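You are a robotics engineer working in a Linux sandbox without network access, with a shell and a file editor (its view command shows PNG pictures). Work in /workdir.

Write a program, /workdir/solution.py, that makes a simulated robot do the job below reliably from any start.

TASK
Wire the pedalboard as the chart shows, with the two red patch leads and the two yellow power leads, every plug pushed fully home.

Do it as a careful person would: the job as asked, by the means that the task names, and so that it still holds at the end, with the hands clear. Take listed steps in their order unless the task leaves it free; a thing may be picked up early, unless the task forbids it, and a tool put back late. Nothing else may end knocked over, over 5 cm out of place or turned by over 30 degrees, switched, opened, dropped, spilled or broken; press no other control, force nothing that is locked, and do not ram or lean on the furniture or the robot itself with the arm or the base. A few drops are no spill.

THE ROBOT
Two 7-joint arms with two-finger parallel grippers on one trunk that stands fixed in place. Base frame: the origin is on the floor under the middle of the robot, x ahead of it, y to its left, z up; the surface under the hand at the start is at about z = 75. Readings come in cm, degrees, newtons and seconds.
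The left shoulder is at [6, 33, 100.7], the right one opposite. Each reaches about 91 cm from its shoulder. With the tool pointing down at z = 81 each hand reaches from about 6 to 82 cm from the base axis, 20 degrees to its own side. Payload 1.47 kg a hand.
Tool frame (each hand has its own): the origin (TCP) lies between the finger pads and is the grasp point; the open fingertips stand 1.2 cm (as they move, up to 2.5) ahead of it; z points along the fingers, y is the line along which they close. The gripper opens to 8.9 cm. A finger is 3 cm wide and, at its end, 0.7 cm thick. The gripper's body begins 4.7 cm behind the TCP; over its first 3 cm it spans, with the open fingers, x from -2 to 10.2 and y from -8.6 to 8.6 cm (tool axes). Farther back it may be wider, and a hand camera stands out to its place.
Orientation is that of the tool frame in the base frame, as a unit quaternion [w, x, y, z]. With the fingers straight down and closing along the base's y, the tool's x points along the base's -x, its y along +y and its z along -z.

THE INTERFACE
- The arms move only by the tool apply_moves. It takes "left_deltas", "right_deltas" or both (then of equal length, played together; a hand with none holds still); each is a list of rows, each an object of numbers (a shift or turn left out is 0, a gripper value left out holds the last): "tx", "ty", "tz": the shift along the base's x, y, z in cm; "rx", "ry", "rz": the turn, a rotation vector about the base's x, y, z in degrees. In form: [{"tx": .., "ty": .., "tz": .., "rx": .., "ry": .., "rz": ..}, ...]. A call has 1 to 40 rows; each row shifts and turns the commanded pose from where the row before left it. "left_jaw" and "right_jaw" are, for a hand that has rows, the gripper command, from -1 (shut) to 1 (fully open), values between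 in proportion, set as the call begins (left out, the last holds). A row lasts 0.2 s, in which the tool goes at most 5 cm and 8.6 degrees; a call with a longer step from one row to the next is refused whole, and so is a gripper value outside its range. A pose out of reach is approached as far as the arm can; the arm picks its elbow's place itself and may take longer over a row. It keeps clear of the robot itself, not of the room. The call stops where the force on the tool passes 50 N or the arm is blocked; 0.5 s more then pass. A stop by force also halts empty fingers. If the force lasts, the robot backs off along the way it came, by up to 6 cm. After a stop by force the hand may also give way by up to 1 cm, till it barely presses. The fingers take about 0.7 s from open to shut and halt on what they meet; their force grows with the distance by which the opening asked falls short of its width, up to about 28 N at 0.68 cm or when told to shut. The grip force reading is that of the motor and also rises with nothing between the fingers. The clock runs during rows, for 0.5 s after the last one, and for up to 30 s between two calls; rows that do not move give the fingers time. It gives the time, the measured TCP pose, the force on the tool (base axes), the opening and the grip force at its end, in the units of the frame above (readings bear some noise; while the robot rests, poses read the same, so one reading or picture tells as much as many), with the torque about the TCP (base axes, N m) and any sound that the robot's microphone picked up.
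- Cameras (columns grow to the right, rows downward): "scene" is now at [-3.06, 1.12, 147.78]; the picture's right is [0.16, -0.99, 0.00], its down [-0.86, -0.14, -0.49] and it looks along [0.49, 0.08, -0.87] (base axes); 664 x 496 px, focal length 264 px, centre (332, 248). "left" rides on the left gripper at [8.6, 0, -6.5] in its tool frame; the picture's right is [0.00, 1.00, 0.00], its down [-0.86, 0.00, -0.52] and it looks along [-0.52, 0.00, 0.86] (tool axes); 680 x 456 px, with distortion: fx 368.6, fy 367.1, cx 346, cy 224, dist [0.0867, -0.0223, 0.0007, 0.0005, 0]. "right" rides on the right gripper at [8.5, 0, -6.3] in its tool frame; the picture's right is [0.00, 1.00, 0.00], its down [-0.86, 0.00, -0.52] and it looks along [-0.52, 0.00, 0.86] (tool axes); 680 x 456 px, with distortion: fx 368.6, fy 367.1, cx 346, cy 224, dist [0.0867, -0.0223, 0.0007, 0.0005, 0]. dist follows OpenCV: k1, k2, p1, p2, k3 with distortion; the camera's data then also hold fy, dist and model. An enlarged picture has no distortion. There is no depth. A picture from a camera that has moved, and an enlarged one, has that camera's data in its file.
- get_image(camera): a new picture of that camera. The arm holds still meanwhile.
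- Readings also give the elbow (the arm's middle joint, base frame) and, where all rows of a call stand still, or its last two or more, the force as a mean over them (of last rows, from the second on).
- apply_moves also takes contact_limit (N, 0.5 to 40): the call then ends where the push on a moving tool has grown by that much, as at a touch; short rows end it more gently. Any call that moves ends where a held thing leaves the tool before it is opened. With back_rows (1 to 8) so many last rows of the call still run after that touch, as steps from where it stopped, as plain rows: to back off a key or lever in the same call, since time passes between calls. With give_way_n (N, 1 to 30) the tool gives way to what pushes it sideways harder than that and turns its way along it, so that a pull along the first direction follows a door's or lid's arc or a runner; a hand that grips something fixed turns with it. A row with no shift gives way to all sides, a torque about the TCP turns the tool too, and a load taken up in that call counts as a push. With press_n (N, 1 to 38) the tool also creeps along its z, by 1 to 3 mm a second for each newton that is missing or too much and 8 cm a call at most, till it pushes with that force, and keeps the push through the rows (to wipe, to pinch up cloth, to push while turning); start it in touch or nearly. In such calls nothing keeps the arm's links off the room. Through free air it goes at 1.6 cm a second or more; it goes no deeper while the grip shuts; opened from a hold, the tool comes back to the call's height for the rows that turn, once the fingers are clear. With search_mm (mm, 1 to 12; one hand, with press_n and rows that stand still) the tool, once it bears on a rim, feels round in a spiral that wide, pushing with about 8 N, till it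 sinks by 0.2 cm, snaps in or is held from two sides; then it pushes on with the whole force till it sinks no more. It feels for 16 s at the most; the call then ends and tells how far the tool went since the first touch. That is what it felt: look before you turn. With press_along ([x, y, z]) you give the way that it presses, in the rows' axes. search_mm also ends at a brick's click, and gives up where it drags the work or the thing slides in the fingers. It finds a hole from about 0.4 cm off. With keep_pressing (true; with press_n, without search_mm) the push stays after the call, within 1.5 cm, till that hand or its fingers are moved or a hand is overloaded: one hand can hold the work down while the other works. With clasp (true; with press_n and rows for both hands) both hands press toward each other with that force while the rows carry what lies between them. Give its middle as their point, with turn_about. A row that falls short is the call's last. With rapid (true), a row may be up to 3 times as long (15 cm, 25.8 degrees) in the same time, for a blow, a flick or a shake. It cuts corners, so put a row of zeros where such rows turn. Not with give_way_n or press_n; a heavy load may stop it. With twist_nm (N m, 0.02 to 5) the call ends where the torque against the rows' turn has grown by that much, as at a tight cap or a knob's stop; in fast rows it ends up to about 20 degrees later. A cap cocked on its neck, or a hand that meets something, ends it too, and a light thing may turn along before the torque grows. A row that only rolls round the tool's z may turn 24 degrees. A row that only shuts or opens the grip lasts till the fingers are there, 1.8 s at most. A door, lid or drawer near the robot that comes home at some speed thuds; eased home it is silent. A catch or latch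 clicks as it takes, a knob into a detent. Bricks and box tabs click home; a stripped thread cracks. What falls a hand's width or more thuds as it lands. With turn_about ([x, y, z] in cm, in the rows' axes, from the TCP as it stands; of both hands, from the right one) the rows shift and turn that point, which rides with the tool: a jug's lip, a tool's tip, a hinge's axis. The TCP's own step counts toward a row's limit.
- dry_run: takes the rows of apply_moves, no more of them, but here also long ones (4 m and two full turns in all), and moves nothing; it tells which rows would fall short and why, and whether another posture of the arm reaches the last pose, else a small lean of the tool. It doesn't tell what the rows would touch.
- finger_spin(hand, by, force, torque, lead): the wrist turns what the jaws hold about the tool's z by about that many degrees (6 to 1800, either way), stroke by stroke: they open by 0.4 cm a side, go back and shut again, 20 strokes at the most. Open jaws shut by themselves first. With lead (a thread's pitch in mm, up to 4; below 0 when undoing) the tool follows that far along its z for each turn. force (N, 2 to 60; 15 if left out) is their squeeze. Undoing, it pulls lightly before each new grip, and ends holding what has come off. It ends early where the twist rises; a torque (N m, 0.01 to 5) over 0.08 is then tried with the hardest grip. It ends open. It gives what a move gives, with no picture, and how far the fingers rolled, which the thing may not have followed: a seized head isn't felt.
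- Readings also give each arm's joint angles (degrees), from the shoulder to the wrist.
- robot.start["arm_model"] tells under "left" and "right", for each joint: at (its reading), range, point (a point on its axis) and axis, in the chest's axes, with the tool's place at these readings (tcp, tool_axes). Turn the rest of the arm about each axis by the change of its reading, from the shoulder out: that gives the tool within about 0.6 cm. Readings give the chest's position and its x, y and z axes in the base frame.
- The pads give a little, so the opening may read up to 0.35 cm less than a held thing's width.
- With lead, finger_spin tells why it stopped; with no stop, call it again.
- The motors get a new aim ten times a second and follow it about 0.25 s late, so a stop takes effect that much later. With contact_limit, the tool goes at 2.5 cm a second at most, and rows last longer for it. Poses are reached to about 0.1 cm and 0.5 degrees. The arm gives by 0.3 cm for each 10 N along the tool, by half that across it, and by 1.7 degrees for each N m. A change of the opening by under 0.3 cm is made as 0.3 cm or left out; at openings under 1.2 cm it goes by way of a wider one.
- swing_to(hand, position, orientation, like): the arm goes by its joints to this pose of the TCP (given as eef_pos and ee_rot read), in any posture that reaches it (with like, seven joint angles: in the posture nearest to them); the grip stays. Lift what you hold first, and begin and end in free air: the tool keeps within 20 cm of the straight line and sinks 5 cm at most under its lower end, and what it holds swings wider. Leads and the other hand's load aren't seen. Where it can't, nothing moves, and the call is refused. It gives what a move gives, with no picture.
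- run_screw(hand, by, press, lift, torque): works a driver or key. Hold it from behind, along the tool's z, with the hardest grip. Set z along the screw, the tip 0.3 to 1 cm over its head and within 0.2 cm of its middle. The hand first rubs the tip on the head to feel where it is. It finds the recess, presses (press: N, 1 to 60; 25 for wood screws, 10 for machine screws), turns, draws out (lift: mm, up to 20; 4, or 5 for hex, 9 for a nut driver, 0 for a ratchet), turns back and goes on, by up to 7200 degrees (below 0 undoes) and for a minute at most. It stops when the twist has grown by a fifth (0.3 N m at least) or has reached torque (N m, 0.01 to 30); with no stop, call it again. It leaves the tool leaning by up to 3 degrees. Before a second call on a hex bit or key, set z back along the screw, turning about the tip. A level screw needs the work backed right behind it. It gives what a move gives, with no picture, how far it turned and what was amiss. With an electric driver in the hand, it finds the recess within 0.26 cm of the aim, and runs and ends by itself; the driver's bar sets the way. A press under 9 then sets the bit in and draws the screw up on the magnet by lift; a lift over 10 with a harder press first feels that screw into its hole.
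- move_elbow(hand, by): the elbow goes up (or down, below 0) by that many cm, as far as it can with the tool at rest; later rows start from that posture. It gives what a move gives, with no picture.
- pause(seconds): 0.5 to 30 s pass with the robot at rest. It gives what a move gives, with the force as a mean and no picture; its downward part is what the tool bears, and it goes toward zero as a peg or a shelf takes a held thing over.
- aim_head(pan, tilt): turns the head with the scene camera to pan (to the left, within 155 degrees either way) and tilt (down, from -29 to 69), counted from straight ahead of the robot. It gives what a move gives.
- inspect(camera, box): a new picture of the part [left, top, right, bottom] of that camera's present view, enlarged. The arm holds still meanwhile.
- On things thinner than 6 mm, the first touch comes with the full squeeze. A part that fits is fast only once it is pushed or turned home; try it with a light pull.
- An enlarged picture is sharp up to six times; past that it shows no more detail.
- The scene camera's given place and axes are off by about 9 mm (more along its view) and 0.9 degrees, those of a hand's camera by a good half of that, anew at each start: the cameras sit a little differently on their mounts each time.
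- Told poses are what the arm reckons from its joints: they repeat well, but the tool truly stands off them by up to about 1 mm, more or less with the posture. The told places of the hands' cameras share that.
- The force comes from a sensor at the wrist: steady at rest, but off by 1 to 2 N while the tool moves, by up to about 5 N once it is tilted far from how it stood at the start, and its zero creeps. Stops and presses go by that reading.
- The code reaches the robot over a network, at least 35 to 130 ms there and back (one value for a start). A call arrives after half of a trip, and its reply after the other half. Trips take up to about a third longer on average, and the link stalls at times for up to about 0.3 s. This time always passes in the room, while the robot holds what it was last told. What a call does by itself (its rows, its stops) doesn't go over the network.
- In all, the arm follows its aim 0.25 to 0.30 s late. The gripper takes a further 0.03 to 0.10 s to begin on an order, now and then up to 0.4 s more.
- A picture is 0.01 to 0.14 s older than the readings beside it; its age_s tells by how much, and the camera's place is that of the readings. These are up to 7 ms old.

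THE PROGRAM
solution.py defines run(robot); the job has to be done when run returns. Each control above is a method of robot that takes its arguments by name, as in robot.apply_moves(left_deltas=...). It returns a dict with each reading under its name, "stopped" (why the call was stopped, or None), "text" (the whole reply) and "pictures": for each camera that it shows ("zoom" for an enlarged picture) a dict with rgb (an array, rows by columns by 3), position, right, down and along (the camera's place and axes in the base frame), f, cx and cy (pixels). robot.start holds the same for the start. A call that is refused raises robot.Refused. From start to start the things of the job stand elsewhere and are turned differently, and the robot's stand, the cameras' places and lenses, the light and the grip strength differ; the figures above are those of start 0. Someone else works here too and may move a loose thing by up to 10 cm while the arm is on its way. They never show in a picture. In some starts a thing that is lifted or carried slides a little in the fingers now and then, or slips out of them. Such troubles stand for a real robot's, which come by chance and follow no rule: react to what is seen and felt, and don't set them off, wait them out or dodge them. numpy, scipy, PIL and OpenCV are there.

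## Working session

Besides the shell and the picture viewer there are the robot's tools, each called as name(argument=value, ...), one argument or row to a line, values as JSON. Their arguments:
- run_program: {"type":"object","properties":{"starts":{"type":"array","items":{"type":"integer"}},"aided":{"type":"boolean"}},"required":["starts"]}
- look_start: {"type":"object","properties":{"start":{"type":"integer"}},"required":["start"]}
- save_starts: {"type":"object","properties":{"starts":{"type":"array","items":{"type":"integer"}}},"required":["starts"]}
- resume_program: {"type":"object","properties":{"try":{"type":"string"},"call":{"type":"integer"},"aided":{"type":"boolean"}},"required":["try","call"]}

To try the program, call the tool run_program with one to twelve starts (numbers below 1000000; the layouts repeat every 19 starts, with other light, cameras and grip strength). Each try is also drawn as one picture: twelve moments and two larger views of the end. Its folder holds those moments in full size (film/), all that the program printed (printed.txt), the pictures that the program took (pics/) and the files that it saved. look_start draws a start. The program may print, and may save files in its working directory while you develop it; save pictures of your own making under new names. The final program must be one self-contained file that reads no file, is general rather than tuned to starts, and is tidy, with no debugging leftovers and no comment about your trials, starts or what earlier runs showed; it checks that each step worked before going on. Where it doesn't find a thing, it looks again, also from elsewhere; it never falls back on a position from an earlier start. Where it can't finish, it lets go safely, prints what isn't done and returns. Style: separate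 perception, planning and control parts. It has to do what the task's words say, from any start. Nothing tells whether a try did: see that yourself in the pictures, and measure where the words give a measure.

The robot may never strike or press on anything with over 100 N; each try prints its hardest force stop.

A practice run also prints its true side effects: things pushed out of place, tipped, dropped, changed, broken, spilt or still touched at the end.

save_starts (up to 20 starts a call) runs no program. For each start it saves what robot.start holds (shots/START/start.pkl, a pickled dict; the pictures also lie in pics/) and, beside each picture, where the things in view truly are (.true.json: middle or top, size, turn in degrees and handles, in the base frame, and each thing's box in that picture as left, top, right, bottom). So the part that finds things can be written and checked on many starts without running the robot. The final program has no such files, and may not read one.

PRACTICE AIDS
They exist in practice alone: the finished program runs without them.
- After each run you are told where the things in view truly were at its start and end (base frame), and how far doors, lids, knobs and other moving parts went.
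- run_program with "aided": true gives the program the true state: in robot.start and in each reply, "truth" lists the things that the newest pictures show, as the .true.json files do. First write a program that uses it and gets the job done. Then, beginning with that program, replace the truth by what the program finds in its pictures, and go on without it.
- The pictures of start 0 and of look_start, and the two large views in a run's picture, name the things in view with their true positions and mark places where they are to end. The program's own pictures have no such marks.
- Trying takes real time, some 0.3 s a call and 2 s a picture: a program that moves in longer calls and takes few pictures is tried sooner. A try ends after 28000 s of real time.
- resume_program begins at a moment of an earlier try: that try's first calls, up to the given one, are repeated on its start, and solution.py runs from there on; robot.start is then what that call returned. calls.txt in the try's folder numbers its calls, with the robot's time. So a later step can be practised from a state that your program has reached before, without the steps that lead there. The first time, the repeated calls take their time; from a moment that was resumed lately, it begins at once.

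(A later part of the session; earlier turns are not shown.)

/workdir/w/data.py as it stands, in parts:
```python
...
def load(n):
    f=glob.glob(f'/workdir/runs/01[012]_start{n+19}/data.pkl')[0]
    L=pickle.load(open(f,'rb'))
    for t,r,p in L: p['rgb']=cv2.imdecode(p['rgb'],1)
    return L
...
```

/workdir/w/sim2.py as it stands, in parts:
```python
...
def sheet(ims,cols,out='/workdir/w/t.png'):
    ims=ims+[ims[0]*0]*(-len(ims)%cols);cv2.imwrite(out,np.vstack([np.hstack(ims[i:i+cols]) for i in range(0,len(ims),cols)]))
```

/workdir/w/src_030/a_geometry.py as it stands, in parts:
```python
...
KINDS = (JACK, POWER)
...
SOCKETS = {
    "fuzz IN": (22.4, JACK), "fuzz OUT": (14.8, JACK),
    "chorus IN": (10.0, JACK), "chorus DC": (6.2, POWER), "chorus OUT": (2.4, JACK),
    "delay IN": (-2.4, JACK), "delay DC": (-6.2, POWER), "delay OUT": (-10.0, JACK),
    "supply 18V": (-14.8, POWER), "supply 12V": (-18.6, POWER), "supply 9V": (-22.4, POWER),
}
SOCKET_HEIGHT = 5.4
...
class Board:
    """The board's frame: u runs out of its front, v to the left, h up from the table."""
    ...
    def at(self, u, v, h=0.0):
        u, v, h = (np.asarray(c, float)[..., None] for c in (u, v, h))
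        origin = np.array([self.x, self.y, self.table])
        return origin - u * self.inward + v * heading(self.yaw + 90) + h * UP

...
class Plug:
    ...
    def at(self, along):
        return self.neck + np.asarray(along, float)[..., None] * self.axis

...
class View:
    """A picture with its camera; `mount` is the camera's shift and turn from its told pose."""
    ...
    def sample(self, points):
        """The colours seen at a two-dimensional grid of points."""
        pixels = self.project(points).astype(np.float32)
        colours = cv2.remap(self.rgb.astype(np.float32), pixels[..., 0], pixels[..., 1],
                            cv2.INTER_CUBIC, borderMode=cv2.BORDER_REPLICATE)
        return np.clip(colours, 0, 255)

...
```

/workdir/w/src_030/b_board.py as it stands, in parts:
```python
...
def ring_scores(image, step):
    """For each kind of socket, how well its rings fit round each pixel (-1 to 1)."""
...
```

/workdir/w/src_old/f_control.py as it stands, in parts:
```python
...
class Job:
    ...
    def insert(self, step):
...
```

View /workdir/w/t.png

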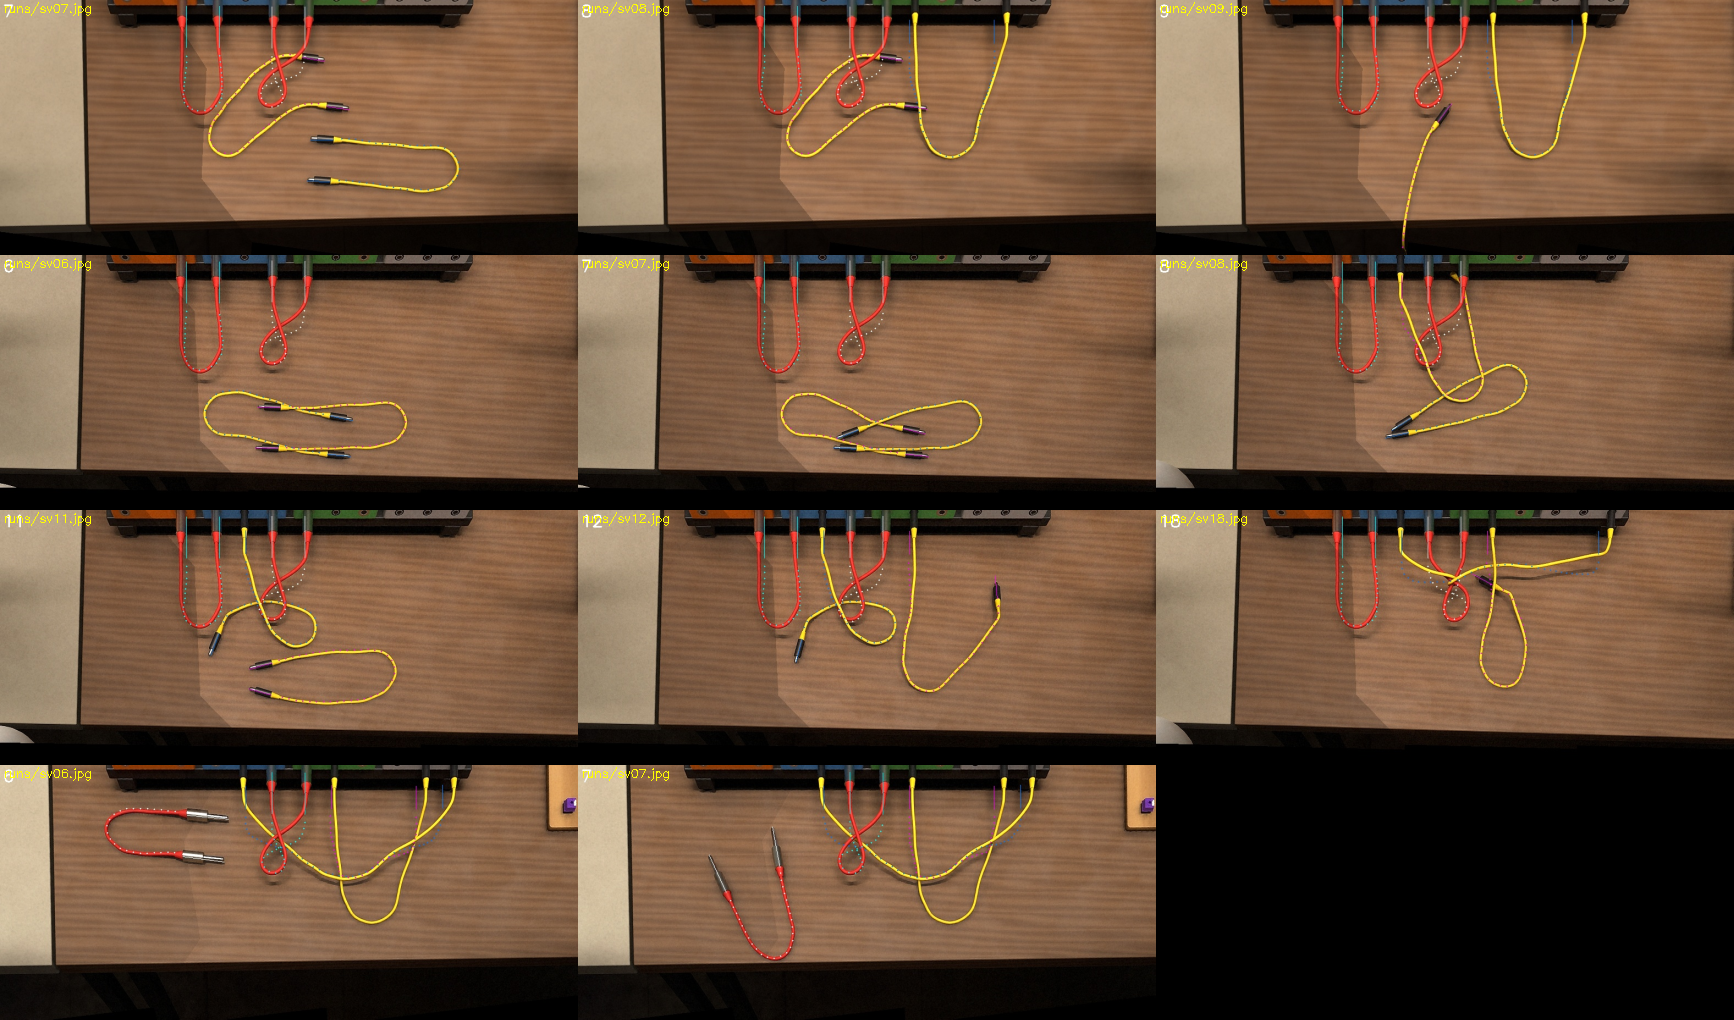

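```bash
cd /workdir && ls runs/032_start230/pics | grep png | tr '\n' ' ' | tail -c 700; echo; ls runs/032_start237/pics | grep png | tr '\n' ' ' | tail -c 900; echo; grep -c . runs/032_start230/calls.txt; awk '$4!="apply_moves" && $4!="dry_run" && $4!="pause" && $4!="swing_to"{n++; if($1==280||$1==376||$1==405||$1==572) print $1,n}' runs/032_start230/calls.txt;  python3 - <<'EOF'
import json,glob
for d in ('230','237'):
    out=[]
    for f in sorted(glob.glob(f'/workdir/runs/032_start{d}/pics/*_zoom.json')):
        j=json.load(open(f))
        if j['position'][2]<130: out.append(f[-13:-10])
    print(d,out)
EOF
```

```text
m.png 427_zoom.png 428_zoom.png 436_zoom.png 437_zoom.png 438_zoom.png 443_right.png 451_zoom.png 452_zoom.png 453_zoom.png 462_zoom.png 463_zoom.png 464_zoom.png 468_left.png 476_zoom.png 477_zoom.png 478_zoom.png 486_zoom.png 487_zoom.png 488_zoom.png 492_right.png 505_zoom.png 506_zoom.png 507_zoom.png 511_left.png 519_zoom.png 520_zoom.png 521_zoom.png 529_zoom.png 530_zoom.png 531_zoom.png 535_right.png 543_zoom.png 544_zoom.png 545_zoom.png 570_zoom.png 571_zoom.png 572_zoom.png 591_right.png 592_zoom.png 594_right.png 595_zoom.png 601_zoom.png 602_zoom.png 603_zoom.png 625_zoom.png 626_zoom.png 627_zoom.png 630_zoom.png 631_zoom.png 632_zoom.png 641_zoom.png 642_zoom.png 643_zoom.png 
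g 279_zoom.png 296_zoom.png 297_zoom.png 298_zoom.png 303_left.png 314_zoom.png 315_zoom.png 316_zoom.png 325_zoom.png 326_zoom.png 327_zoom.png 331_left.png 341_zoom.png 342_zoom.png 343_zoom.png 351_zoom.png 352_zoom.png 353_zoom.png 358_left.png 369_zoom.png 370_zoom.png 371_zoom.png 379_zoom.png 380_zoom.png 381_zoom.png 386_left.png 395_zoom.png 396_zoom.png 397_zoom.png 405_zoom.png 406_zoom.png 407_zoom.png 411_left.png 419_zoom.png 420_zoom.png 421_zoom.png 430_zoom.png 431_zoom.png 432_zoom.png 436_left.png 446_zoom.png 447_zoom.png 448_zoom.png 456_zoom.png 457_zoom.png 458_zoom.png 462_right.png 471_zoom.png 497_zoom.png 498_zoom.png 499_zoom.png 524_zoom.png 550_zoom.png 551_zoom.png 552_zoom.png 554_zoom.png 555_zoom.png 556_zoom.png 559_zoom.png 560_zoom.png 561_zoom.png 587_zoom.png 618_zoom.png 619_zoom.png 620_zoom.png 644_zoom.png 670_zoom.png 671_zoom.png 672_zoom.png 
589
280 59
376 85
405 95
572 133
230 ['083', '128', '170', '215', '297', '318', '324', '339', '340', '341', '344', '345', '346', '400', '421', '426', '451', '476', '519', '543', '601', '625', '630']
237 ['080', '124', '184', '205', '255', '279', '314', '341', '369', '395', '419', '446', '471', '524', '554', '555', '556', '559', '560', '561', '587', '644']
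```

```bash
cd /workdir && python3 w/tile.py w/t.png 3 0.6 runs/032_start230/pics/{318,421,451,476,519,543}_zoom.png runs/032_start237/pics/{314,471}_zoom.png; sed -n 1,170p src/b_board.py
```

```text
# ======================================================================================
# Perception: the board, its sockets and the cameras' mounts
# ======================================================================================

# How far a camera may sit off its told pose: shifts and turns in its own axes.
NO_MOUNT = np.zeros(6)
HAND_PLAY = (0.6, 0.6, 1.0, 0.6, 0.6, 0.6)
HEAD_PLAY = (0.6, 0.6, 1.2, 0.9, 0.9, 0.9)


def white_balanced(rgb):
    """The picture with its palest bright parts made neutral."""
    rgb = rgb.astype(np.float32)
    paleness = rgb.min(-1)
    white = np.median(rgb[paleness >= np.percentile(paleness, 96)], axis=0) + 1
    return rgb * (200 / white)


def colour_blobs(rgb, least):
    """Masks of the orange, blue and green patches of a picture, one list for each colour."""
    hue, saturation, value = cv2.split(cv2.cvtColor(white_balanced(rgb), cv2.COLOR_RGB2HSV))
    blobs = []
    for low, high, rich in ((12, 40, 0.68), (185, 230, 0.33), (85, 160, 0.3)):
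        mask = (hue > low) & (hue < high) & (saturation > rich) & (value > 45)
        labels, count = ndimage.label(ndimage.binary_opening(mask, np.ones((3, 3))))
        sizes = np.bincount(labels.ravel(), minlength=count + 1)
        blobs.append([labels == k for k in range(1, count + 1) if sizes[k] >= least])
    return blobs


def find_board(view):
    """The rough pose of the board from its row of orange, blue and green pedals, or None."""
    step = 0.25
    x, y = np.meshgrid(np.arange(90, 20, -step), np.arange(70, -70, -step), indexing="ij")
    plane = np.dstack([x, y, np.full_like(x, TABLE_Z + PEDAL_HEIGHT)])
    top = view.sample(plane) * (view.margin(plane) > 0)[..., None]
    middles = [[np.array(cv2.minAreaRect(plane[blob][:, :2].astype(np.float32))[0])
                for blob in blobs if blob.sum() * step ** 2 < 200]
               for blobs in colour_blobs(top, 40 / step ** 2)]
    rows = [(orange, blue, green) for orange, blue, green in itertools.product(*middles)
            if abs(gap(orange, green) - 2 * PEDAL_PITCH) + gap(orange + green, 2 * blue) < 4.5]
    if not rows:
        return None
    orange, blue, green = min(rows, key=lambda row: row[1][0])
    yaw = wrap(yaw_of(orange - green) - 90)
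    middle = Board(*(orange + blue + green) / 3, TABLE_Z, yaw)
    return Board(*middle.at(3.3, -PEDAL_PITCH / 2), yaw)


def ring_scores(image, step):
    """For each kind of socket, how well its rings fit round each pixel (-1 to 1)."""
    smooth = cv2.GaussianBlur(np.sqrt(image + 4), (0, 0), 1.0)
    gx, gy = cv2.Sobel(smooth, -1, 1, 0) / 8, cv2.Sobel(smooth, -1, 0, 1) / 8
    even, odd = (gx * gx - gy * gy).sum(-1), (2 * gx * gy).sum(-1)
    norm = np.hypot(even, odd) + 0.01
    reach = int(0.9 / step)
    y, x = np.mgrid[-reach:reach + 1, -reach:reach + 1]
    radius, angle = np.hypot(x, y), np.arctan2(y, x)
    scores = {}
    for kind in KINDS:
        weight = sum(np.exp(-0.5 * (radius - ring / step) ** 2) / ring for ring in kind.rings)
        weight /= weight.sum()
        scores[kind] = (cv2.filter2D(even / norm, -1, weight * np.cos(2 * angle))
                        + cv2.filter2D(odd / norm, -1, weight * np.sin(2 * angle)))
    return scores


def find_rings(view, board, slack):
    """The sockets seen on the board's front, each as its kind and v + ih from the row's middle."""
    step = 0.03
    v = np.arange(-24 - slack, 24 + slack, step)
    h = np.arange(-1.2 - slack, 1.2 + slack, step)
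    front = board.at(0.0, v[None, :], SOCKET_HEIGHT + h[:, None])
    scores = ring_scores(view.sample(front), step)
    best = np.maximum(scores[JACK], scores[POWER]) * (view.margin(front) > 10)
    labels, _ = ndimage.label(best > 0.55)
    rings = []
    for rows, columns in ndimage.find_objects(labels):
        peak = best[rows, columns]
        if peak.max() > 0.68:
            i, j = ndimage.center_of_mass(np.maximum(peak - 0.8 * peak.max(), 0))
            kind = max(KINDS, key=lambda k: scores[k][rows, columns].max())
            rings.append((kind, complex(v[columns.start] + j * step, h[rows.start] + i * step)))
    return rings


def find_sockets(view, board, slack):
    """Pixels of the open sockets, by name; each is sought within `slack` of its place."""
    matches = [(name, place, seen) for kind, seen in find_rings(view, board, slack)
               for name, (place, wanted) in SOCKETS.items()
               if kind is wanted and abs(seen - place) < slack]
    if slack > 1:
        rows = [[]]
        for (_, place_a, a), (_, place_b, b) in itertools.combinations(matches, 2):
            if abs(place_a - place_b) > 4 and abs((a - b) / (place_a - place_b) - 1) < 0.16:
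                scale = (a - b) / (place_a - place_b)
                rows.append([m for m in matches if abs(a + scale * (m[1] - place_a) - m[2]) < 0.35])
        matches = max(rows, key=lambda row: sum(1 - 0.02 * abs(m[2] - m[1]) for m in row))
        matches = matches if len(matches) >= 4 else []
    return {name: view.project(board.at(0.0, seen.real, SOCKET_HEIGHT + seen.imag))
            for name, _, seen in matches}


def socket_misses(sightings, board, mount):
    """Errors of (picture, socket pixels) pairs against a board pose, in mm at the socket."""
    misses = [np.zeros((0, 2))]
    for picture, found in sightings:
        if found:
            view = View(picture, mount)
            points = np.array([board.socket(name) for name in found])
            scale = 10 * np.linalg.norm(points - view.position, axis=1)[:, None] / view.focal
            misses.append((view.project(points) - list(found.values())) * scale)
    return np.concatenate(misses)


@dataclass
class Fit:
    """A board pose and camera mount, with the number of socket sightings that bear them out."""
    board: Board
    mount: np.ndarray
    support: int


def fit_sockets(pictures, board, mount, board_play, mount_play, slacks):
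    """Fit the board pose and a camera's mount to the sockets in that camera's pictures.

    The two plays say how far each number may be expected to lie from the value given.
    """
    start = np.r_[board.x, board.y, board.table, board.yaw, mount]
    play = np.r_[board_play, mount_play]
    change = np.zeros(10)

    def unpack(change):
        values = start + change * play
        return Board(*values[:4]), values[4:]

    for slack in slacks:
        board, mount = unpack(change)
        sightings = [(p, find_sockets(View(p, mount), board, slack)) for p in pictures]
        for outlier in (3 * slack, 0.3):
            change = optimize.least_squares(
                lambda c: np.r_[socket_misses(sightings, *unpack(c)).ravel(), 0.15 * c],
                change, loss="cauchy", f_scale=outlier).x
    board, mount = unpack(change)
    misses = np.linalg.norm(socket_misses(sightings, board, mount), axis=1)
    return Fit(board, mount, int((misses < 0.7).sum()))


def first_fit(picture, board):
    """The board as one picture of a hand's camera shows it, from a pose that may be well off."""
    fits = [fit_sockets([picture], Board(*board.at(u, 0), board.yaw), NO_MOUNT, (3, 3, 0, 3),
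                        HAND_PLAY, (7, 0.6)) for u in (0, -2, 2, -4, 4)]
    return max(fits, key=lambda fit: fit.support).board


def fit_rig(pictures, board):
    """The board by both hands' pictures and each camera's mount by it; None if they disagree."""
    fits = {hand: fit_sockets(pictures[hand], board, NO_MOUNT, (3, 3, 0, 3), HAND_PLAY, (4, 0.5))
            for hand in HANDS}
    left, right = fits["left"].board, fits["right"].board
    board = Board(*np.mean([astuple(left), astuple(right)], axis=0))
    fits = {hand: fit_sockets(pictures[hand], board, fit.mount, np.zeros(4), HAND_PLAY, (0.6,))
            for hand, fit in fits.items()}
    fits["scene"] = fit_sockets(pictures["scene"], board, NO_MOUNT, np.zeros(4), HEAD_PLAY,
                                (7, 0.5))
    if min(fit.support for fit in fits.values()) < 16 or left.moved_from(right) > 0.7:
        return None
    return board, {camera: fit.mount for camera, fit in fits.items()}
```

View /workdir/w/t.png

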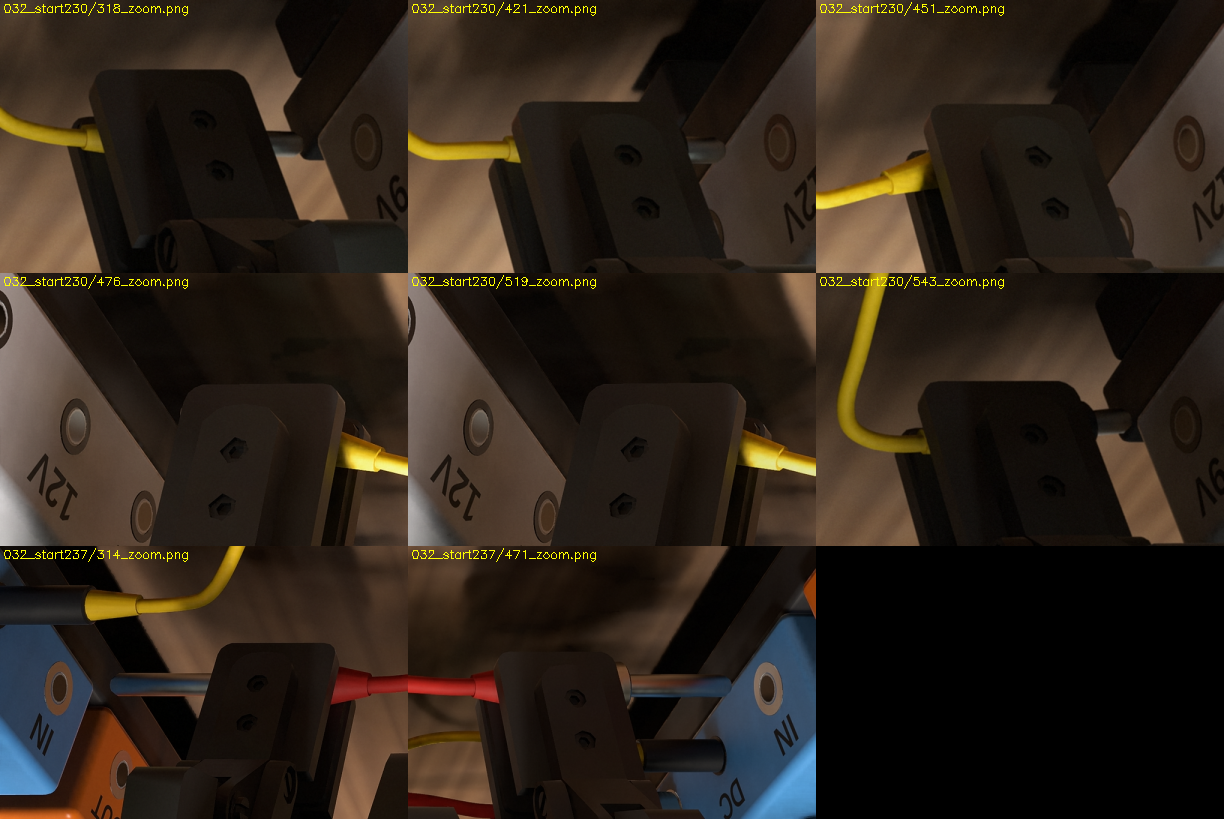

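```bash
cd /workdir && grep -e CAL -e 'SURVEY [678] ' runs/032_start23[07]/log.txt | cut -c1-220; cat > w/d2.py <<'EOF'
import sys,json; sys.path.insert(0,'/workdir/w')
from p2 import *
np.set_printoptions(precision=2)
def pic(d,n):
    p=json.load(open(f'{d}/pics/{n}_zoom.json'));p['rgb']=cv2.imread(f'{d}/pics/{n}_zoom.png')[:,:,::-1].copy();return p
ims=[]
for d,sv,n,hand,sock in (('230',7,318,'left','supply 9V'),('230',11,421,'left','supply 12V'),('230',11,543,'left','supply 9V'),('237',6,314,'right','chorus IN'),('237',6,471,'left','chorus IN'),('237',4,184,'right','delay DC'),('237',5,255,'right','chorus DC')):
    d='/workdir/runs/032_start'+d;m=pickle.load(open(d+'/mounts.pkl','rb'));b=Board(*pickle.load(open(f'{d}/sv{sv:02d}.pkl','rb'))['board'])
    v=View(pic(d,n),m[hand]);step=.03;V=np.arange(-2,2,step)+SOCKETS[sock][0];H=np.arange(-2,2,step)
    im=v.sample(b.at(0,V[None],SOCKET_HEIGHT+H[:,None]));sc=ring_scores(im,step)
    for k in KINDS:
        i,j=np.unravel_index(sc[k].argmax(),sc[k].shape);print(n,k.colour,'%.2f at %.2f %.2f'%(sc[k].max(),V[j]-SOCKETS[sock][0],H[i]),end=' | ')
    print();ims.append(cv2.resize(np.clip(im*1.5,0,255).astype(np.uint8),None,fx=2,fy=2))
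sheet(ims,7)
EOF
python3 w/d2.py; grep -h '  held' runs/032_*/log.txt | sed 's/.*off \[\([^]]*\)\].*/\1/' | tr '\n' ';'
```

```text
runs/032_start230/log.txt:CAL table 75.00 [ 0.01 -0.26  0.95  0.2   0.44  0.47] [-0.09  0.08  0.46 -0.39 -0.13  0.44] [ 0.6   0.07 -0.11 -0.27 -0.9  -0.09]
runs/032_start230/log.txt:CAL table 75.05 [ 0.02 -0.22  0.94  0.2   0.44  0.48] [-0.08  0.12  0.43 -0.4  -0.14  0.44] [ 0.59  0.06 -0.14 -0.25 -0.9  -0.09]
runs/032_start230/log.txt:SURVEY 6 call 217 t 417.8 board 47.60 -2.80 1.46 ['r:fuzz OUT-chorus IN', 'r:chorus OUT-delay IN', 'y:(19.4,-6.0,-101)-(24.9,-5.7,-96)', 'y:(24.1,1.4,88)-(18.1,1.1,89)'] {'fuzz OUT': -0.02, 'cho
runs/032_start230/log.txt:SURVEY 7 call 234 t 449.5 board 47.60 -2.80 1.46 ['r:fuzz OUT-chorus IN', 'r:chorus OUT-delay IN', 'y:(24.1,1.4,88)-(21.4,1.2,112)', 'y:(25.0,-5.6,-95)-(21.2,-5.3,-102)'] {'fuzz OUT': -0.02, 'ch
runs/032_start230/log.txt:SURVEY 8 call 297 t 624.3 board 47.60 -2.80 1.46 ['r:fuzz OUT-chorus IN', 'r:chorus OUT-delay IN', 'y:(21.9,5.2,101)-(19.7,4.8,123)', 'y:chorus DC'] {'fuzz OUT': -0.02, 'chorus IN': -0.02, 'chor
runs/032_start237/log.txt:CAL table 75.00 [ 0.03 -0.8   0.3  -0.15 -0.61  0.15] [-0.08  0.09 -0.34  0.28  0.23  0.66] [ 0.92  0.01 -1.69  0.21 -0.3  -0.58]
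runs/032_start237/log.txt:CAL table 75.06 [ 0.02 -0.74  0.27 -0.17 -0.59  0.15] [-0.08  0.14 -0.37  0.26  0.22  0.67] [ 0.91  0.01 -1.73  0.24 -0.29 -0.58]
runs/032_start237/log.txt:SURVEY 6 call 260 t 605.1 board 59.17 -2.53 -0.91 ['r:chorus OUT-delay IN', 'r:(9.3,15.3,-98)-(3.3,14.7,-95)', 'y:chorus DC-supply 9V', 'y:delay DC-supply 12V'] {'chorus DC': 0.02, 'chorus OUT':
runs/032_start237/log.txt:SURVEY 7 call 286 t 692.2 board 59.17 -2.53 -0.91 ['r:chorus OUT-delay IN', 'r:(10.9,12.6,10)-(14.5,20.4,25)', 'y:chorus DC-supply 9V', 'y:delay DC-supply 12V'] {'chorus DC': 0.02, 'chorus OUT':
runs/032_start237/log.txt:SURVEY 8 call 311 t 779.3 board 59.17 -2.53 -0.91 ['r:chorus OUT-delay IN', 'r:(12.2,11.8,5)-(15.5,20.2,27)', 'y:chorus DC-supply 9V', 'y:delay DC-supply 12V'] {'chorus DC': 0.02, 'chorus OUT': 
318 red 0.43 at 0.52 0.58 | 318 yellow 0.76 at 0.61 0.64 | 
421 red 0.45 at 0.46 0.46 | 421 yellow 0.78 at 0.55 0.52 | 
543 red 0.43 at 0.46 0.46 | 543 yellow 0.74 at 0.55 0.52 | 
314 red 0.95 at 0.58 -0.29 | 314 yellow 0.68 at 0.61 -0.35 | 
471 red 0.93 at 0.10 0.10 | 471 yellow 0.67 at 0.07 0.13 | 
184 red 0.47 at 0.55 -0.29 | 184 yellow 0.76 at 0.49 -0.26 | 
255 red 0.43 at 0.58 -0.35 | 255 yellow 0.72 at 0.52 -0.32 | 
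-6. -3.;-7. -2.;6. 3.;4. 3.;-4. -6.;4. 6.;12. 11.;10. 11.;0. 0.;0. 0.;15. 14.;18. 15.;0. 0.;0. 0.;0. 0.;0. 0.;-2.  6.;-4.  5.;4. 6.;-1.  7.;2. 7.;0. 6.;-6.  9.;1. 4.;-3.  5.;-7.  6.; 3. -3.; 3. -2.;-8.  2.; 1. -3.;-9.  5.; 1. -4.;-3.  0.;-2.  0.;-4.  4.;-5.  4.;-6.  2.;-4.  5.;-5. -1.;-2.  4.;-3. 13.;-3. 11.;11. -1.;-1. 11.;-0. 13.;11. -5.;-2. 15.;11. -2.;-10.  -3.;-13.   2.;-10.  -8.;-11.   0.;-10.  -1.;-11.  -8.;-17.  -0.;-13.  -8.;4. 2.;5. 1.;0. 0.;11.  0.;0. 0.;12. -4.;5. 2.;4. 2.;6. 2.;3. 3.;-2.  2.;-6.  2.;1. 1.;-1.  2.;-0.  5.;-2.  3.;-5.  6.;-1. -1.;4. 3.;2. 3.;3. 3.; 5. -5.;4. 2.; 2. -3.; 2. -3.; 2. -6.; 4. -0.;10.  5.;10.  6.;  9. -11.; 11. -13.;19. 11.;  7. -14.;13.  9.;  6. -11.;-2.  3.;0. 4.;5. 2.;3. 1.;-2.  2.;11.  0.;-1.  5.;10. -1.;
```

```bash
cd /workdir && wc -l src/*.py && cat build.sh && cat src/a_geometry.py src/b_board.py
```

```text
  231 src/a_geometry.py
  170 src/b_board.py
   60 src/c_chart.py
  389 src/d_leads.py
  620 src/e_plan.py
  542 src/f_control.py
 2012 total
#!/bin/bash
cd /workdir; cat src/[a-f]_*.py > solution.py
[ "$1" = final ] || cat w/debug.py >> solution.py
python3 -m py_compile solution.py && wc -l solution.py
"""Wire a pedalboard as its chart shows, with two red patch leads and two yellow power leads.

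The file has four parts: geometry, perception (pictures to facts), planning (facts to the next
step) and control (steps to motions). Lengths are in cm, angles in degrees, forces in newtons.
"""
import itertools
from contextlib import suppress
from dataclasses import astuple, dataclass, replace
from functools import cached_property

import cv2
import numpy as np
from scipy import ndimage, optimize
from scipy.spatial.transform import Rotation

# ======================================================================================
# Geometry: the parts of the job, frames and cameras
# ======================================================================================

UP = np.array([0.0, 0.0, 1.0])
HANDS = ("left", "right")
SIDE = {"left": 1, "right": -1}
OTHER = {"left": "right", "right": "left"}
TABLE_Z = 75.0


@dataclass(frozen=True)
class Kind:
    """A kind of lead: the sizes of its plugs, its cable and the socket that takes it."""
    colour: str
    shaft: float
    shaft_radius: float
    barrel: float
    radius: float
    boot: float
    boot_radius: float
    boot_end: float
    cable: float
    cable_radius: float
    rings: tuple


JACK = Kind("red", 3.0, 0.3175, 3.0, 0.7, 1.2, 0.56, 0.29, 23.7, 0.22, (0.36, 0.78))
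POWER = Kind("yellow", 1.0, 0.275, 2.4, 0.5, 1.2, 0.4, 0.23, 37.6, 0.17, (0.33, 0.44, 0.62))
KINDS = (JACK, POWER)

# Sockets from left to right: place along the board's front (left is positive) and kind.
SOCKETS = {
    "fuzz IN": (22.4, JACK), "fuzz OUT": (14.8, JACK),
    "chorus IN": (10.0, JACK), "chorus DC": (6.2, POWER), "chorus OUT": (2.4, JACK),
    "delay IN": (-2.4, JACK), "delay DC": (-6.2, POWER), "delay OUT": (-10.0, JACK),
    "supply 18V": (-14.8, POWER), "supply 12V": (-18.6, POWER), "supply 9V": (-22.4, POWER),
}
SOCKET_HEIGHT = 5.4
PEDAL_PITCH = 12.4
PEDAL_HEIGHT = 8.0
KNOB_HEIGHT = 9.4
BOARD_HALF_LENGTH = 25.4
BOARD_DEPTH = 12.2

# A hand's camera in the tool's frame: its place, and its picture's right, down and along.
CAMERA = np.array([8.6, 0.0, -6.5])
CAMERA_AXES = np.array([[0.0, 1.0, 0.0], [-0.855, 0.0, -0.519], [-0.519, 0.0, 0.855]])
FINGER_REACH = 2.52       # from the TCP to the tips of nearly shut fingers
FINGER_HALF_WIDTH = 1.5
FINGER_THICKNESS = 0.7
GRIP_SETBACK = 1.8        # from the front of a plug's barrel to the middle of the pads


def unit(vector):
    return vector / np.maximum(np.linalg.norm(vector, axis=-1, keepdims=True), 1e-9)


def heading(yaw, pitch=0.0):
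    """Unit vector with that compass angle and that rise."""
    yaw, pitch = np.radians(np.broadcast_arrays(yaw, pitch))
    return np.stack([np.cos(yaw) * np.cos(pitch), np.sin(yaw) * np.cos(pitch), np.sin(pitch)], -1)


def yaw_of(vector):
    return np.degrees(np.arctan2(vector[..., 1], vector[..., 0]))


def wrap(angle):
    return (angle + 180.0) % 360.0 - 180.0


def gap(a, b):
    """Level distance between points."""
    return np.linalg.norm(a[..., :2] - b[..., :2], axis=-1)


@dataclass(frozen=True)
class Board:
    """The board's frame: u runs out of its front, v to the left, h up from the table."""
    x: float
    y: float
    table: float
    yaw: float

    @property
    def inward(self):
        return heading(self.yaw)

    def at(self, u, v, h=0.0):
        u, v, h = (np.asarray(c, float)[..., None] for c in (u, v, h))
        origin = np.array([self.x, self.y, self.table])
        return origin - u * self.inward + v * heading(self.yaw + 90) + h * UP

    def local(self, points):
        axes = np.array([-self.inward, heading(self.yaw + 90), UP])
        return (points - np.array([self.x, self.y, self.table])) @ axes.T

    def socket(self, name):
        return self.at(0.0, SOCKETS[name][0], SOCKET_HEIGHT)

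    def moved_from(self, other):
        return max(gap(self.at(0, v), other.at(0, v)) for v in (-22.0, 22.0))


@dataclass(frozen=True, eq=False)
class Plug:
    """A plug: `neck` is on its axis where boot and barrel meet; `axis` points to the tip."""
    kind: Kind
    neck: np.ndarray
    axis: np.ndarray
    socket: str = None

    def at(self, along):
        return self.neck + np.asarray(along, float)[..., None] * self.axis

    @property
    def tip(self):
        return self.at(self.kind.barrel + self.kind.shaft)

    @property
    def tail(self):
        return self.at(-self.kind.boot)


@dataclass(eq=False)
class Lead:
    """A lead: its plugs as far as seen, and its cable from the first of them on."""
    kind: Kind
    plugs: list
    cable: np.ndarray

    @property
    def sockets(self):
        return [plug.socket for plug in self.plugs if plug.socket]

    def cable_from(self, plug):
        return self.cable if plug is self.plugs[0] else self.cable[::-1]


@dataclass(frozen=True, eq=False)
class Pose:
    """A tool pose, fingers down: the hand's camera stands out along `yaw`, raised by `tilt`.

    The yaw counts whole turns, as the wrist does.
    """
    position: np.ndarray
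    yaw: float
    tilt: float = 0.0
    lean: float = 0.0

    @property
    def axes(self):
        turn = Rotation.from_euler("ZXY", [self.yaw, self.lean, -self.tilt], degrees=True)
        return turn.as_matrix() @ np.diag([1.0, -1.0, -1.0])

    def shifted(self, shift):
        return replace(self, position=self.position + shift)

    def at_height(self, z):
        return self.shifted(UP * (z - self.position[2]))

    def place(self, plug):
        """A plug given in the tool's frame, in the base frame."""
        return Plug(plug.kind, self.position + self.axes @ plug.neck, self.axes @ plug.axis)


class View:
    """A picture with its camera; `mount` is the camera's shift and turn from its told pose."""

    def __init__(self, picture, mount=np.zeros(6)):
        self.picture = picture
        self.rgb = picture["rgb"]
        axes = np.array([picture["right"], picture["down"], picture["along"]], float).T
        self.position = np.array(picture["position"], float) + axes @ mount[:3]
        self.axes = axes @ Rotation.from_rotvec(mount[3:], degrees=True).as_matrix()
        self.focal = np.array([picture["f"], picture.get("fy", picture["f"])], float)
        self.centre = np.array([picture["cx"], picture["cy"]], float)
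        self.distortion = picture.get("dist", (0.0,) * 5)
        self.size = np.array(self.rgb.shape[1::-1])

    def project(self, points):
        local = (points - self.position) @ self.axes
        depth = np.maximum(local[..., 2], 1e-3)
        x, y = np.clip(local[..., 0] / depth, -1.8, 1.8), np.clip(local[..., 1] / depth, -1.8, 1.8)
        k1, k2, p1, p2, k3 = self.distortion
        r = x * x + y * y
        gain = 1 + r * (k1 + r * (k2 + r * k3))
        bent = [x * gain + 2 * p1 * x * y + p2 * (r + 2 * x * x),
                y * gain + 2 * p2 * x * y + p1 * (r + 2 * y * y)]
        return np.stack(bent, -1) * self.focal + self.centre

    def margin(self, points):
        """How far inside the picture the points fall, in pixels."""
        pixels = self.project(points)
        return np.minimum(pixels, self.size - 1 - pixels).min(-1)

    def sample(self, points):
        """The colours seen at a two-dimensional grid of points."""
        pixels = self.project(points).astype(np.float32)
        colours = cv2.remap(self.rgb.astype(np.float32), pixels[..., 0], pixels[..., 1],
                            cv2.INTER_CUBIC, borderMode=cv2.BORDER_REPLICATE)
        return np.clip(colours, 0, 255)

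    def box(self, points):
        """The part of the picture that holds the points."""
        pixels = self.project(np.reshape(points, (-1, 3)))
        low = np.clip(pixels.min(0), 0, self.size - 20)
        return [int(c) for c in np.r_[low, np.clip(pixels.max(0), low + 20, self.size)]]

    def onto(self, points, z):
        """Where the lines of sight through the points meet the level plane at z."""
        rays = points - self.position
        return self.position + rays * ((z - self.position[2]) / rays[..., 2:])


# ======================================================================================
# Perception: the board, its sockets and the cameras' mounts
# ======================================================================================

# How far a camera may sit off its told pose: shifts and turns in its own axes.
NO_MOUNT = np.zeros(6)
HAND_PLAY = (0.6, 0.6, 1.0, 0.6, 0.6, 0.6)
HEAD_PLAY = (0.6, 0.6, 1.2, 0.9, 0.9, 0.9)


def white_balanced(rgb):
    """The picture with its palest bright parts made neutral."""
    rgb = rgb.astype(np.float32)
    paleness = rgb.min(-1)
    white = np.median(rgb[paleness >= np.percentile(paleness, 96)], axis=0) + 1
    return rgb * (200 / white)


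def colour_blobs(rgb, least):
    """Masks of the orange, blue and green patches of a picture, one list for each colour."""
    hue, saturation, value = cv2.split(cv2.cvtColor(white_balanced(rgb), cv2.COLOR_RGB2HSV))
    blobs = []
    for low, high, rich in ((12, 40, 0.68), (185, 230, 0.33), (85, 160, 0.3)):
        mask = (hue > low) & (hue < high) & (saturation > rich) & (value > 45)
        labels, count = ndimage.label(ndimage.binary_opening(mask, np.ones((3, 3))))
        sizes = np.bincount(labels.ravel(), minlength=count + 1)
        blobs.append([labels == k for k in range(1, count + 1) if sizes[k] >= least])
    return blobs


def find_board(view):
    """The rough pose of the board from its row of orange, blue and green pedals, or None."""
    step = 0.25
    x, y = np.meshgrid(np.arange(90, 20, -step), np.arange(70, -70, -step), indexing="ij")
    plane = np.dstack([x, y, np.full_like(x, TABLE_Z + PEDAL_HEIGHT)])
    top = view.sample(plane) * (view.margin(plane) > 0)[..., None]
    middles = [[np.array(cv2.minAreaRect(plane[blob][:, :2].astype(np.float32))[0])
                for blob in blobs if blob.sum() * step ** 2 < 200]
               for blobs in colour_blobs(top, 40 / step ** 2)]
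    rows = [(orange, blue, green) for orange, blue, green in itertools.product(*middles)
            if abs(gap(orange, green) - 2 * PEDAL_PITCH) + gap(orange + green, 2 * blue) < 4.5]
    if not rows:
        return None
    orange, blue, green = min(rows, key=lambda row: row[1][0])
    yaw = wrap(yaw_of(orange - green) - 90)
    middle = Board(*(orange + blue + green) / 3, TABLE_Z, yaw)
    return Board(*middle.at(3.3, -PEDAL_PITCH / 2), yaw)


def ring_scores(image, step):
    """For each kind of socket, how well its rings fit round each pixel (-1 to 1)."""
    smooth = cv2.GaussianBlur(np.sqrt(image + 4), (0, 0), 1.0)
    gx, gy = cv2.Sobel(smooth, -1, 1, 0) / 8, cv2.Sobel(smooth, -1, 0, 1) / 8
    even, odd = (gx * gx - gy * gy).sum(-1), (2 * gx * gy).sum(-1)
    norm = np.hypot(even, odd) + 0.01
    reach = int(0.9 / step)
    y, x = np.mgrid[-reach:reach + 1, -reach:reach + 1]
    radius, angle = np.hypot(x, y), np.arctan2(y, x)
    scores = {}
    for kind in KINDS:
        weight = sum(np.exp(-0.5 * (radius - ring / step) ** 2) / ring for ring in kind.rings)
        weight /= weight.sum()
        scores[kind] = (cv2.filter2D(even / norm, -1, weight * np.cos(2 * angle))
                        + cv2.filter2D(odd / norm, -1, weight * np.sin(2 * angle)))
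    return scores


def find_rings(view, board, slack):
    """The sockets seen on the board's front, each as its kind and v + ih from the row's middle."""
    step = 0.03
    v = np.arange(-24 - slack, 24 + slack, step)
    h = np.arange(-1.2 - slack, 1.2 + slack, step)
    front = board.at(0.0, v[None, :], SOCKET_HEIGHT + h[:, None])
    scores = ring_scores(view.sample(front), step)
    best = np.maximum(scores[JACK], scores[POWER]) * (view.margin(front) > 10)
    labels, _ = ndimage.label(best > 0.55)
    rings = []
    for rows, columns in ndimage.find_objects(labels):
        peak = best[rows, columns]
        if peak.max() > 0.68:
            i, j = ndimage.center_of_mass(np.maximum(peak - 0.8 * peak.max(), 0))
            kind = max(KINDS, key=lambda k: scores[k][rows, columns].max())
            rings.append((kind, complex(v[columns.start] + j * step, h[rows.start] + i * step)))
    return rings


def find_sockets(view, board, slack):
    """Pixels of the open sockets, by name; each is sought within `slack` of its place."""
    matches = [(name, place, seen) for kind, seen in find_rings(view, board, slack)
               for name, (place, wanted) in SOCKETS.items()
               if kind is wanted and abs(seen - place) < slack]
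    if slack > 1:
        rows = [[]]
        for (_, place_a, a), (_, place_b, b) in itertools.combinations(matches, 2):
            if abs(place_a - place_b) > 4 and abs((a - b) / (place_a - place_b) - 1) < 0.16:
                scale = (a - b) / (place_a - place_b)
                rows.append([m for m in matches if abs(a + scale * (m[1] - place_a) - m[2]) < 0.35])
        matches = max(rows, key=lambda row: sum(1 - 0.02 * abs(m[2] - m[1]) for m in row))
        matches = matches if len(matches) >= 4 else []
    return {name: view.project(board.at(0.0, seen.real, SOCKET_HEIGHT + seen.imag))
            for name, _, seen in matches}


def socket_misses(sightings, board, mount):
    """Errors of (picture, socket pixels) pairs against a board pose, in mm at the socket."""
    misses = [np.zeros((0, 2))]
    for picture, found in sightings:
        if found:
            view = View(picture, mount)
            points = np.array([board.socket(name) for name in found])
            scale = 10 * np.linalg.norm(points - view.position, axis=1)[:, None] / view.focal
            misses.append((view.project(points) - list(found.values())) * scale)
    return np.concatenate(misses)


@dataclass
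class Fit:
    """A board pose and camera mount, with the number of socket sightings that bear them out."""
    board: Board
    mount: np.ndarray
    support: int


def fit_sockets(pictures, board, mount, board_play, mount_play, slacks):
    """Fit the board pose and a camera's mount to the sockets in that camera's pictures.

    The two plays say how far each number may be expected to lie from the value given.
    """
    start = np.r_[board.x, board.y, board.table, board.yaw, mount]
    play = np.r_[board_play, mount_play]
    change = np.zeros(10)

    def unpack(change):
        values = start + change * play
        return Board(*values[:4]), values[4:]

    for slack in slacks:
        board, mount = unpack(change)
        sightings = [(p, find_sockets(View(p, mount), board, slack)) for p in pictures]
        for outlier in (3 * slack, 0.3):
            change = optimize.least_squares(
                lambda c: np.r_[socket_misses(sightings, *unpack(c)).ravel(), 0.15 * c],
                change, loss="cauchy", f_scale=outlier).x
    board, mount = unpack(change)
    misses = np.linalg.norm(socket_misses(sightings, board, mount), axis=1)
    return Fit(board, mount, int((misses < 0.7).sum()))


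def first_fit(picture, board):
    """The board as one picture of a hand's camera shows it, from a pose that may be well off."""
    fits = [fit_sockets([picture], Board(*board.at(u, 0), board.yaw), NO_MOUNT, (3, 3, 0, 3),
                        HAND_PLAY, (7, 0.6)) for u in (0, -2, 2, -4, 4)]
    return max(fits, key=lambda fit: fit.support).board


def fit_rig(pictures, board):
    """The board by both hands' pictures and each camera's mount by it; None if they disagree."""
    fits = {hand: fit_sockets(pictures[hand], board, NO_MOUNT, (3, 3, 0, 3), HAND_PLAY, (4, 0.5))
            for hand in HANDS}
    left, right = fits["left"].board, fits["right"].board
    board = Board(*np.mean([astuple(left), astuple(right)], axis=0))
    fits = {hand: fit_sockets(pictures[hand], board, fit.mount, np.zeros(4), HAND_PLAY, (0.6,))
            for hand, fit in fits.items()}
    fits["scene"] = fit_sockets(pictures["scene"], board, NO_MOUNT, np.zeros(4), HEAD_PLAY,
                                (7, 0.5))
    if min(fit.support for fit in fits.values()) < 16 or left.moved_from(right) > 0.7:
        return None
    return board, {camera: fit.mount for camera, fit in fits.items()}
```

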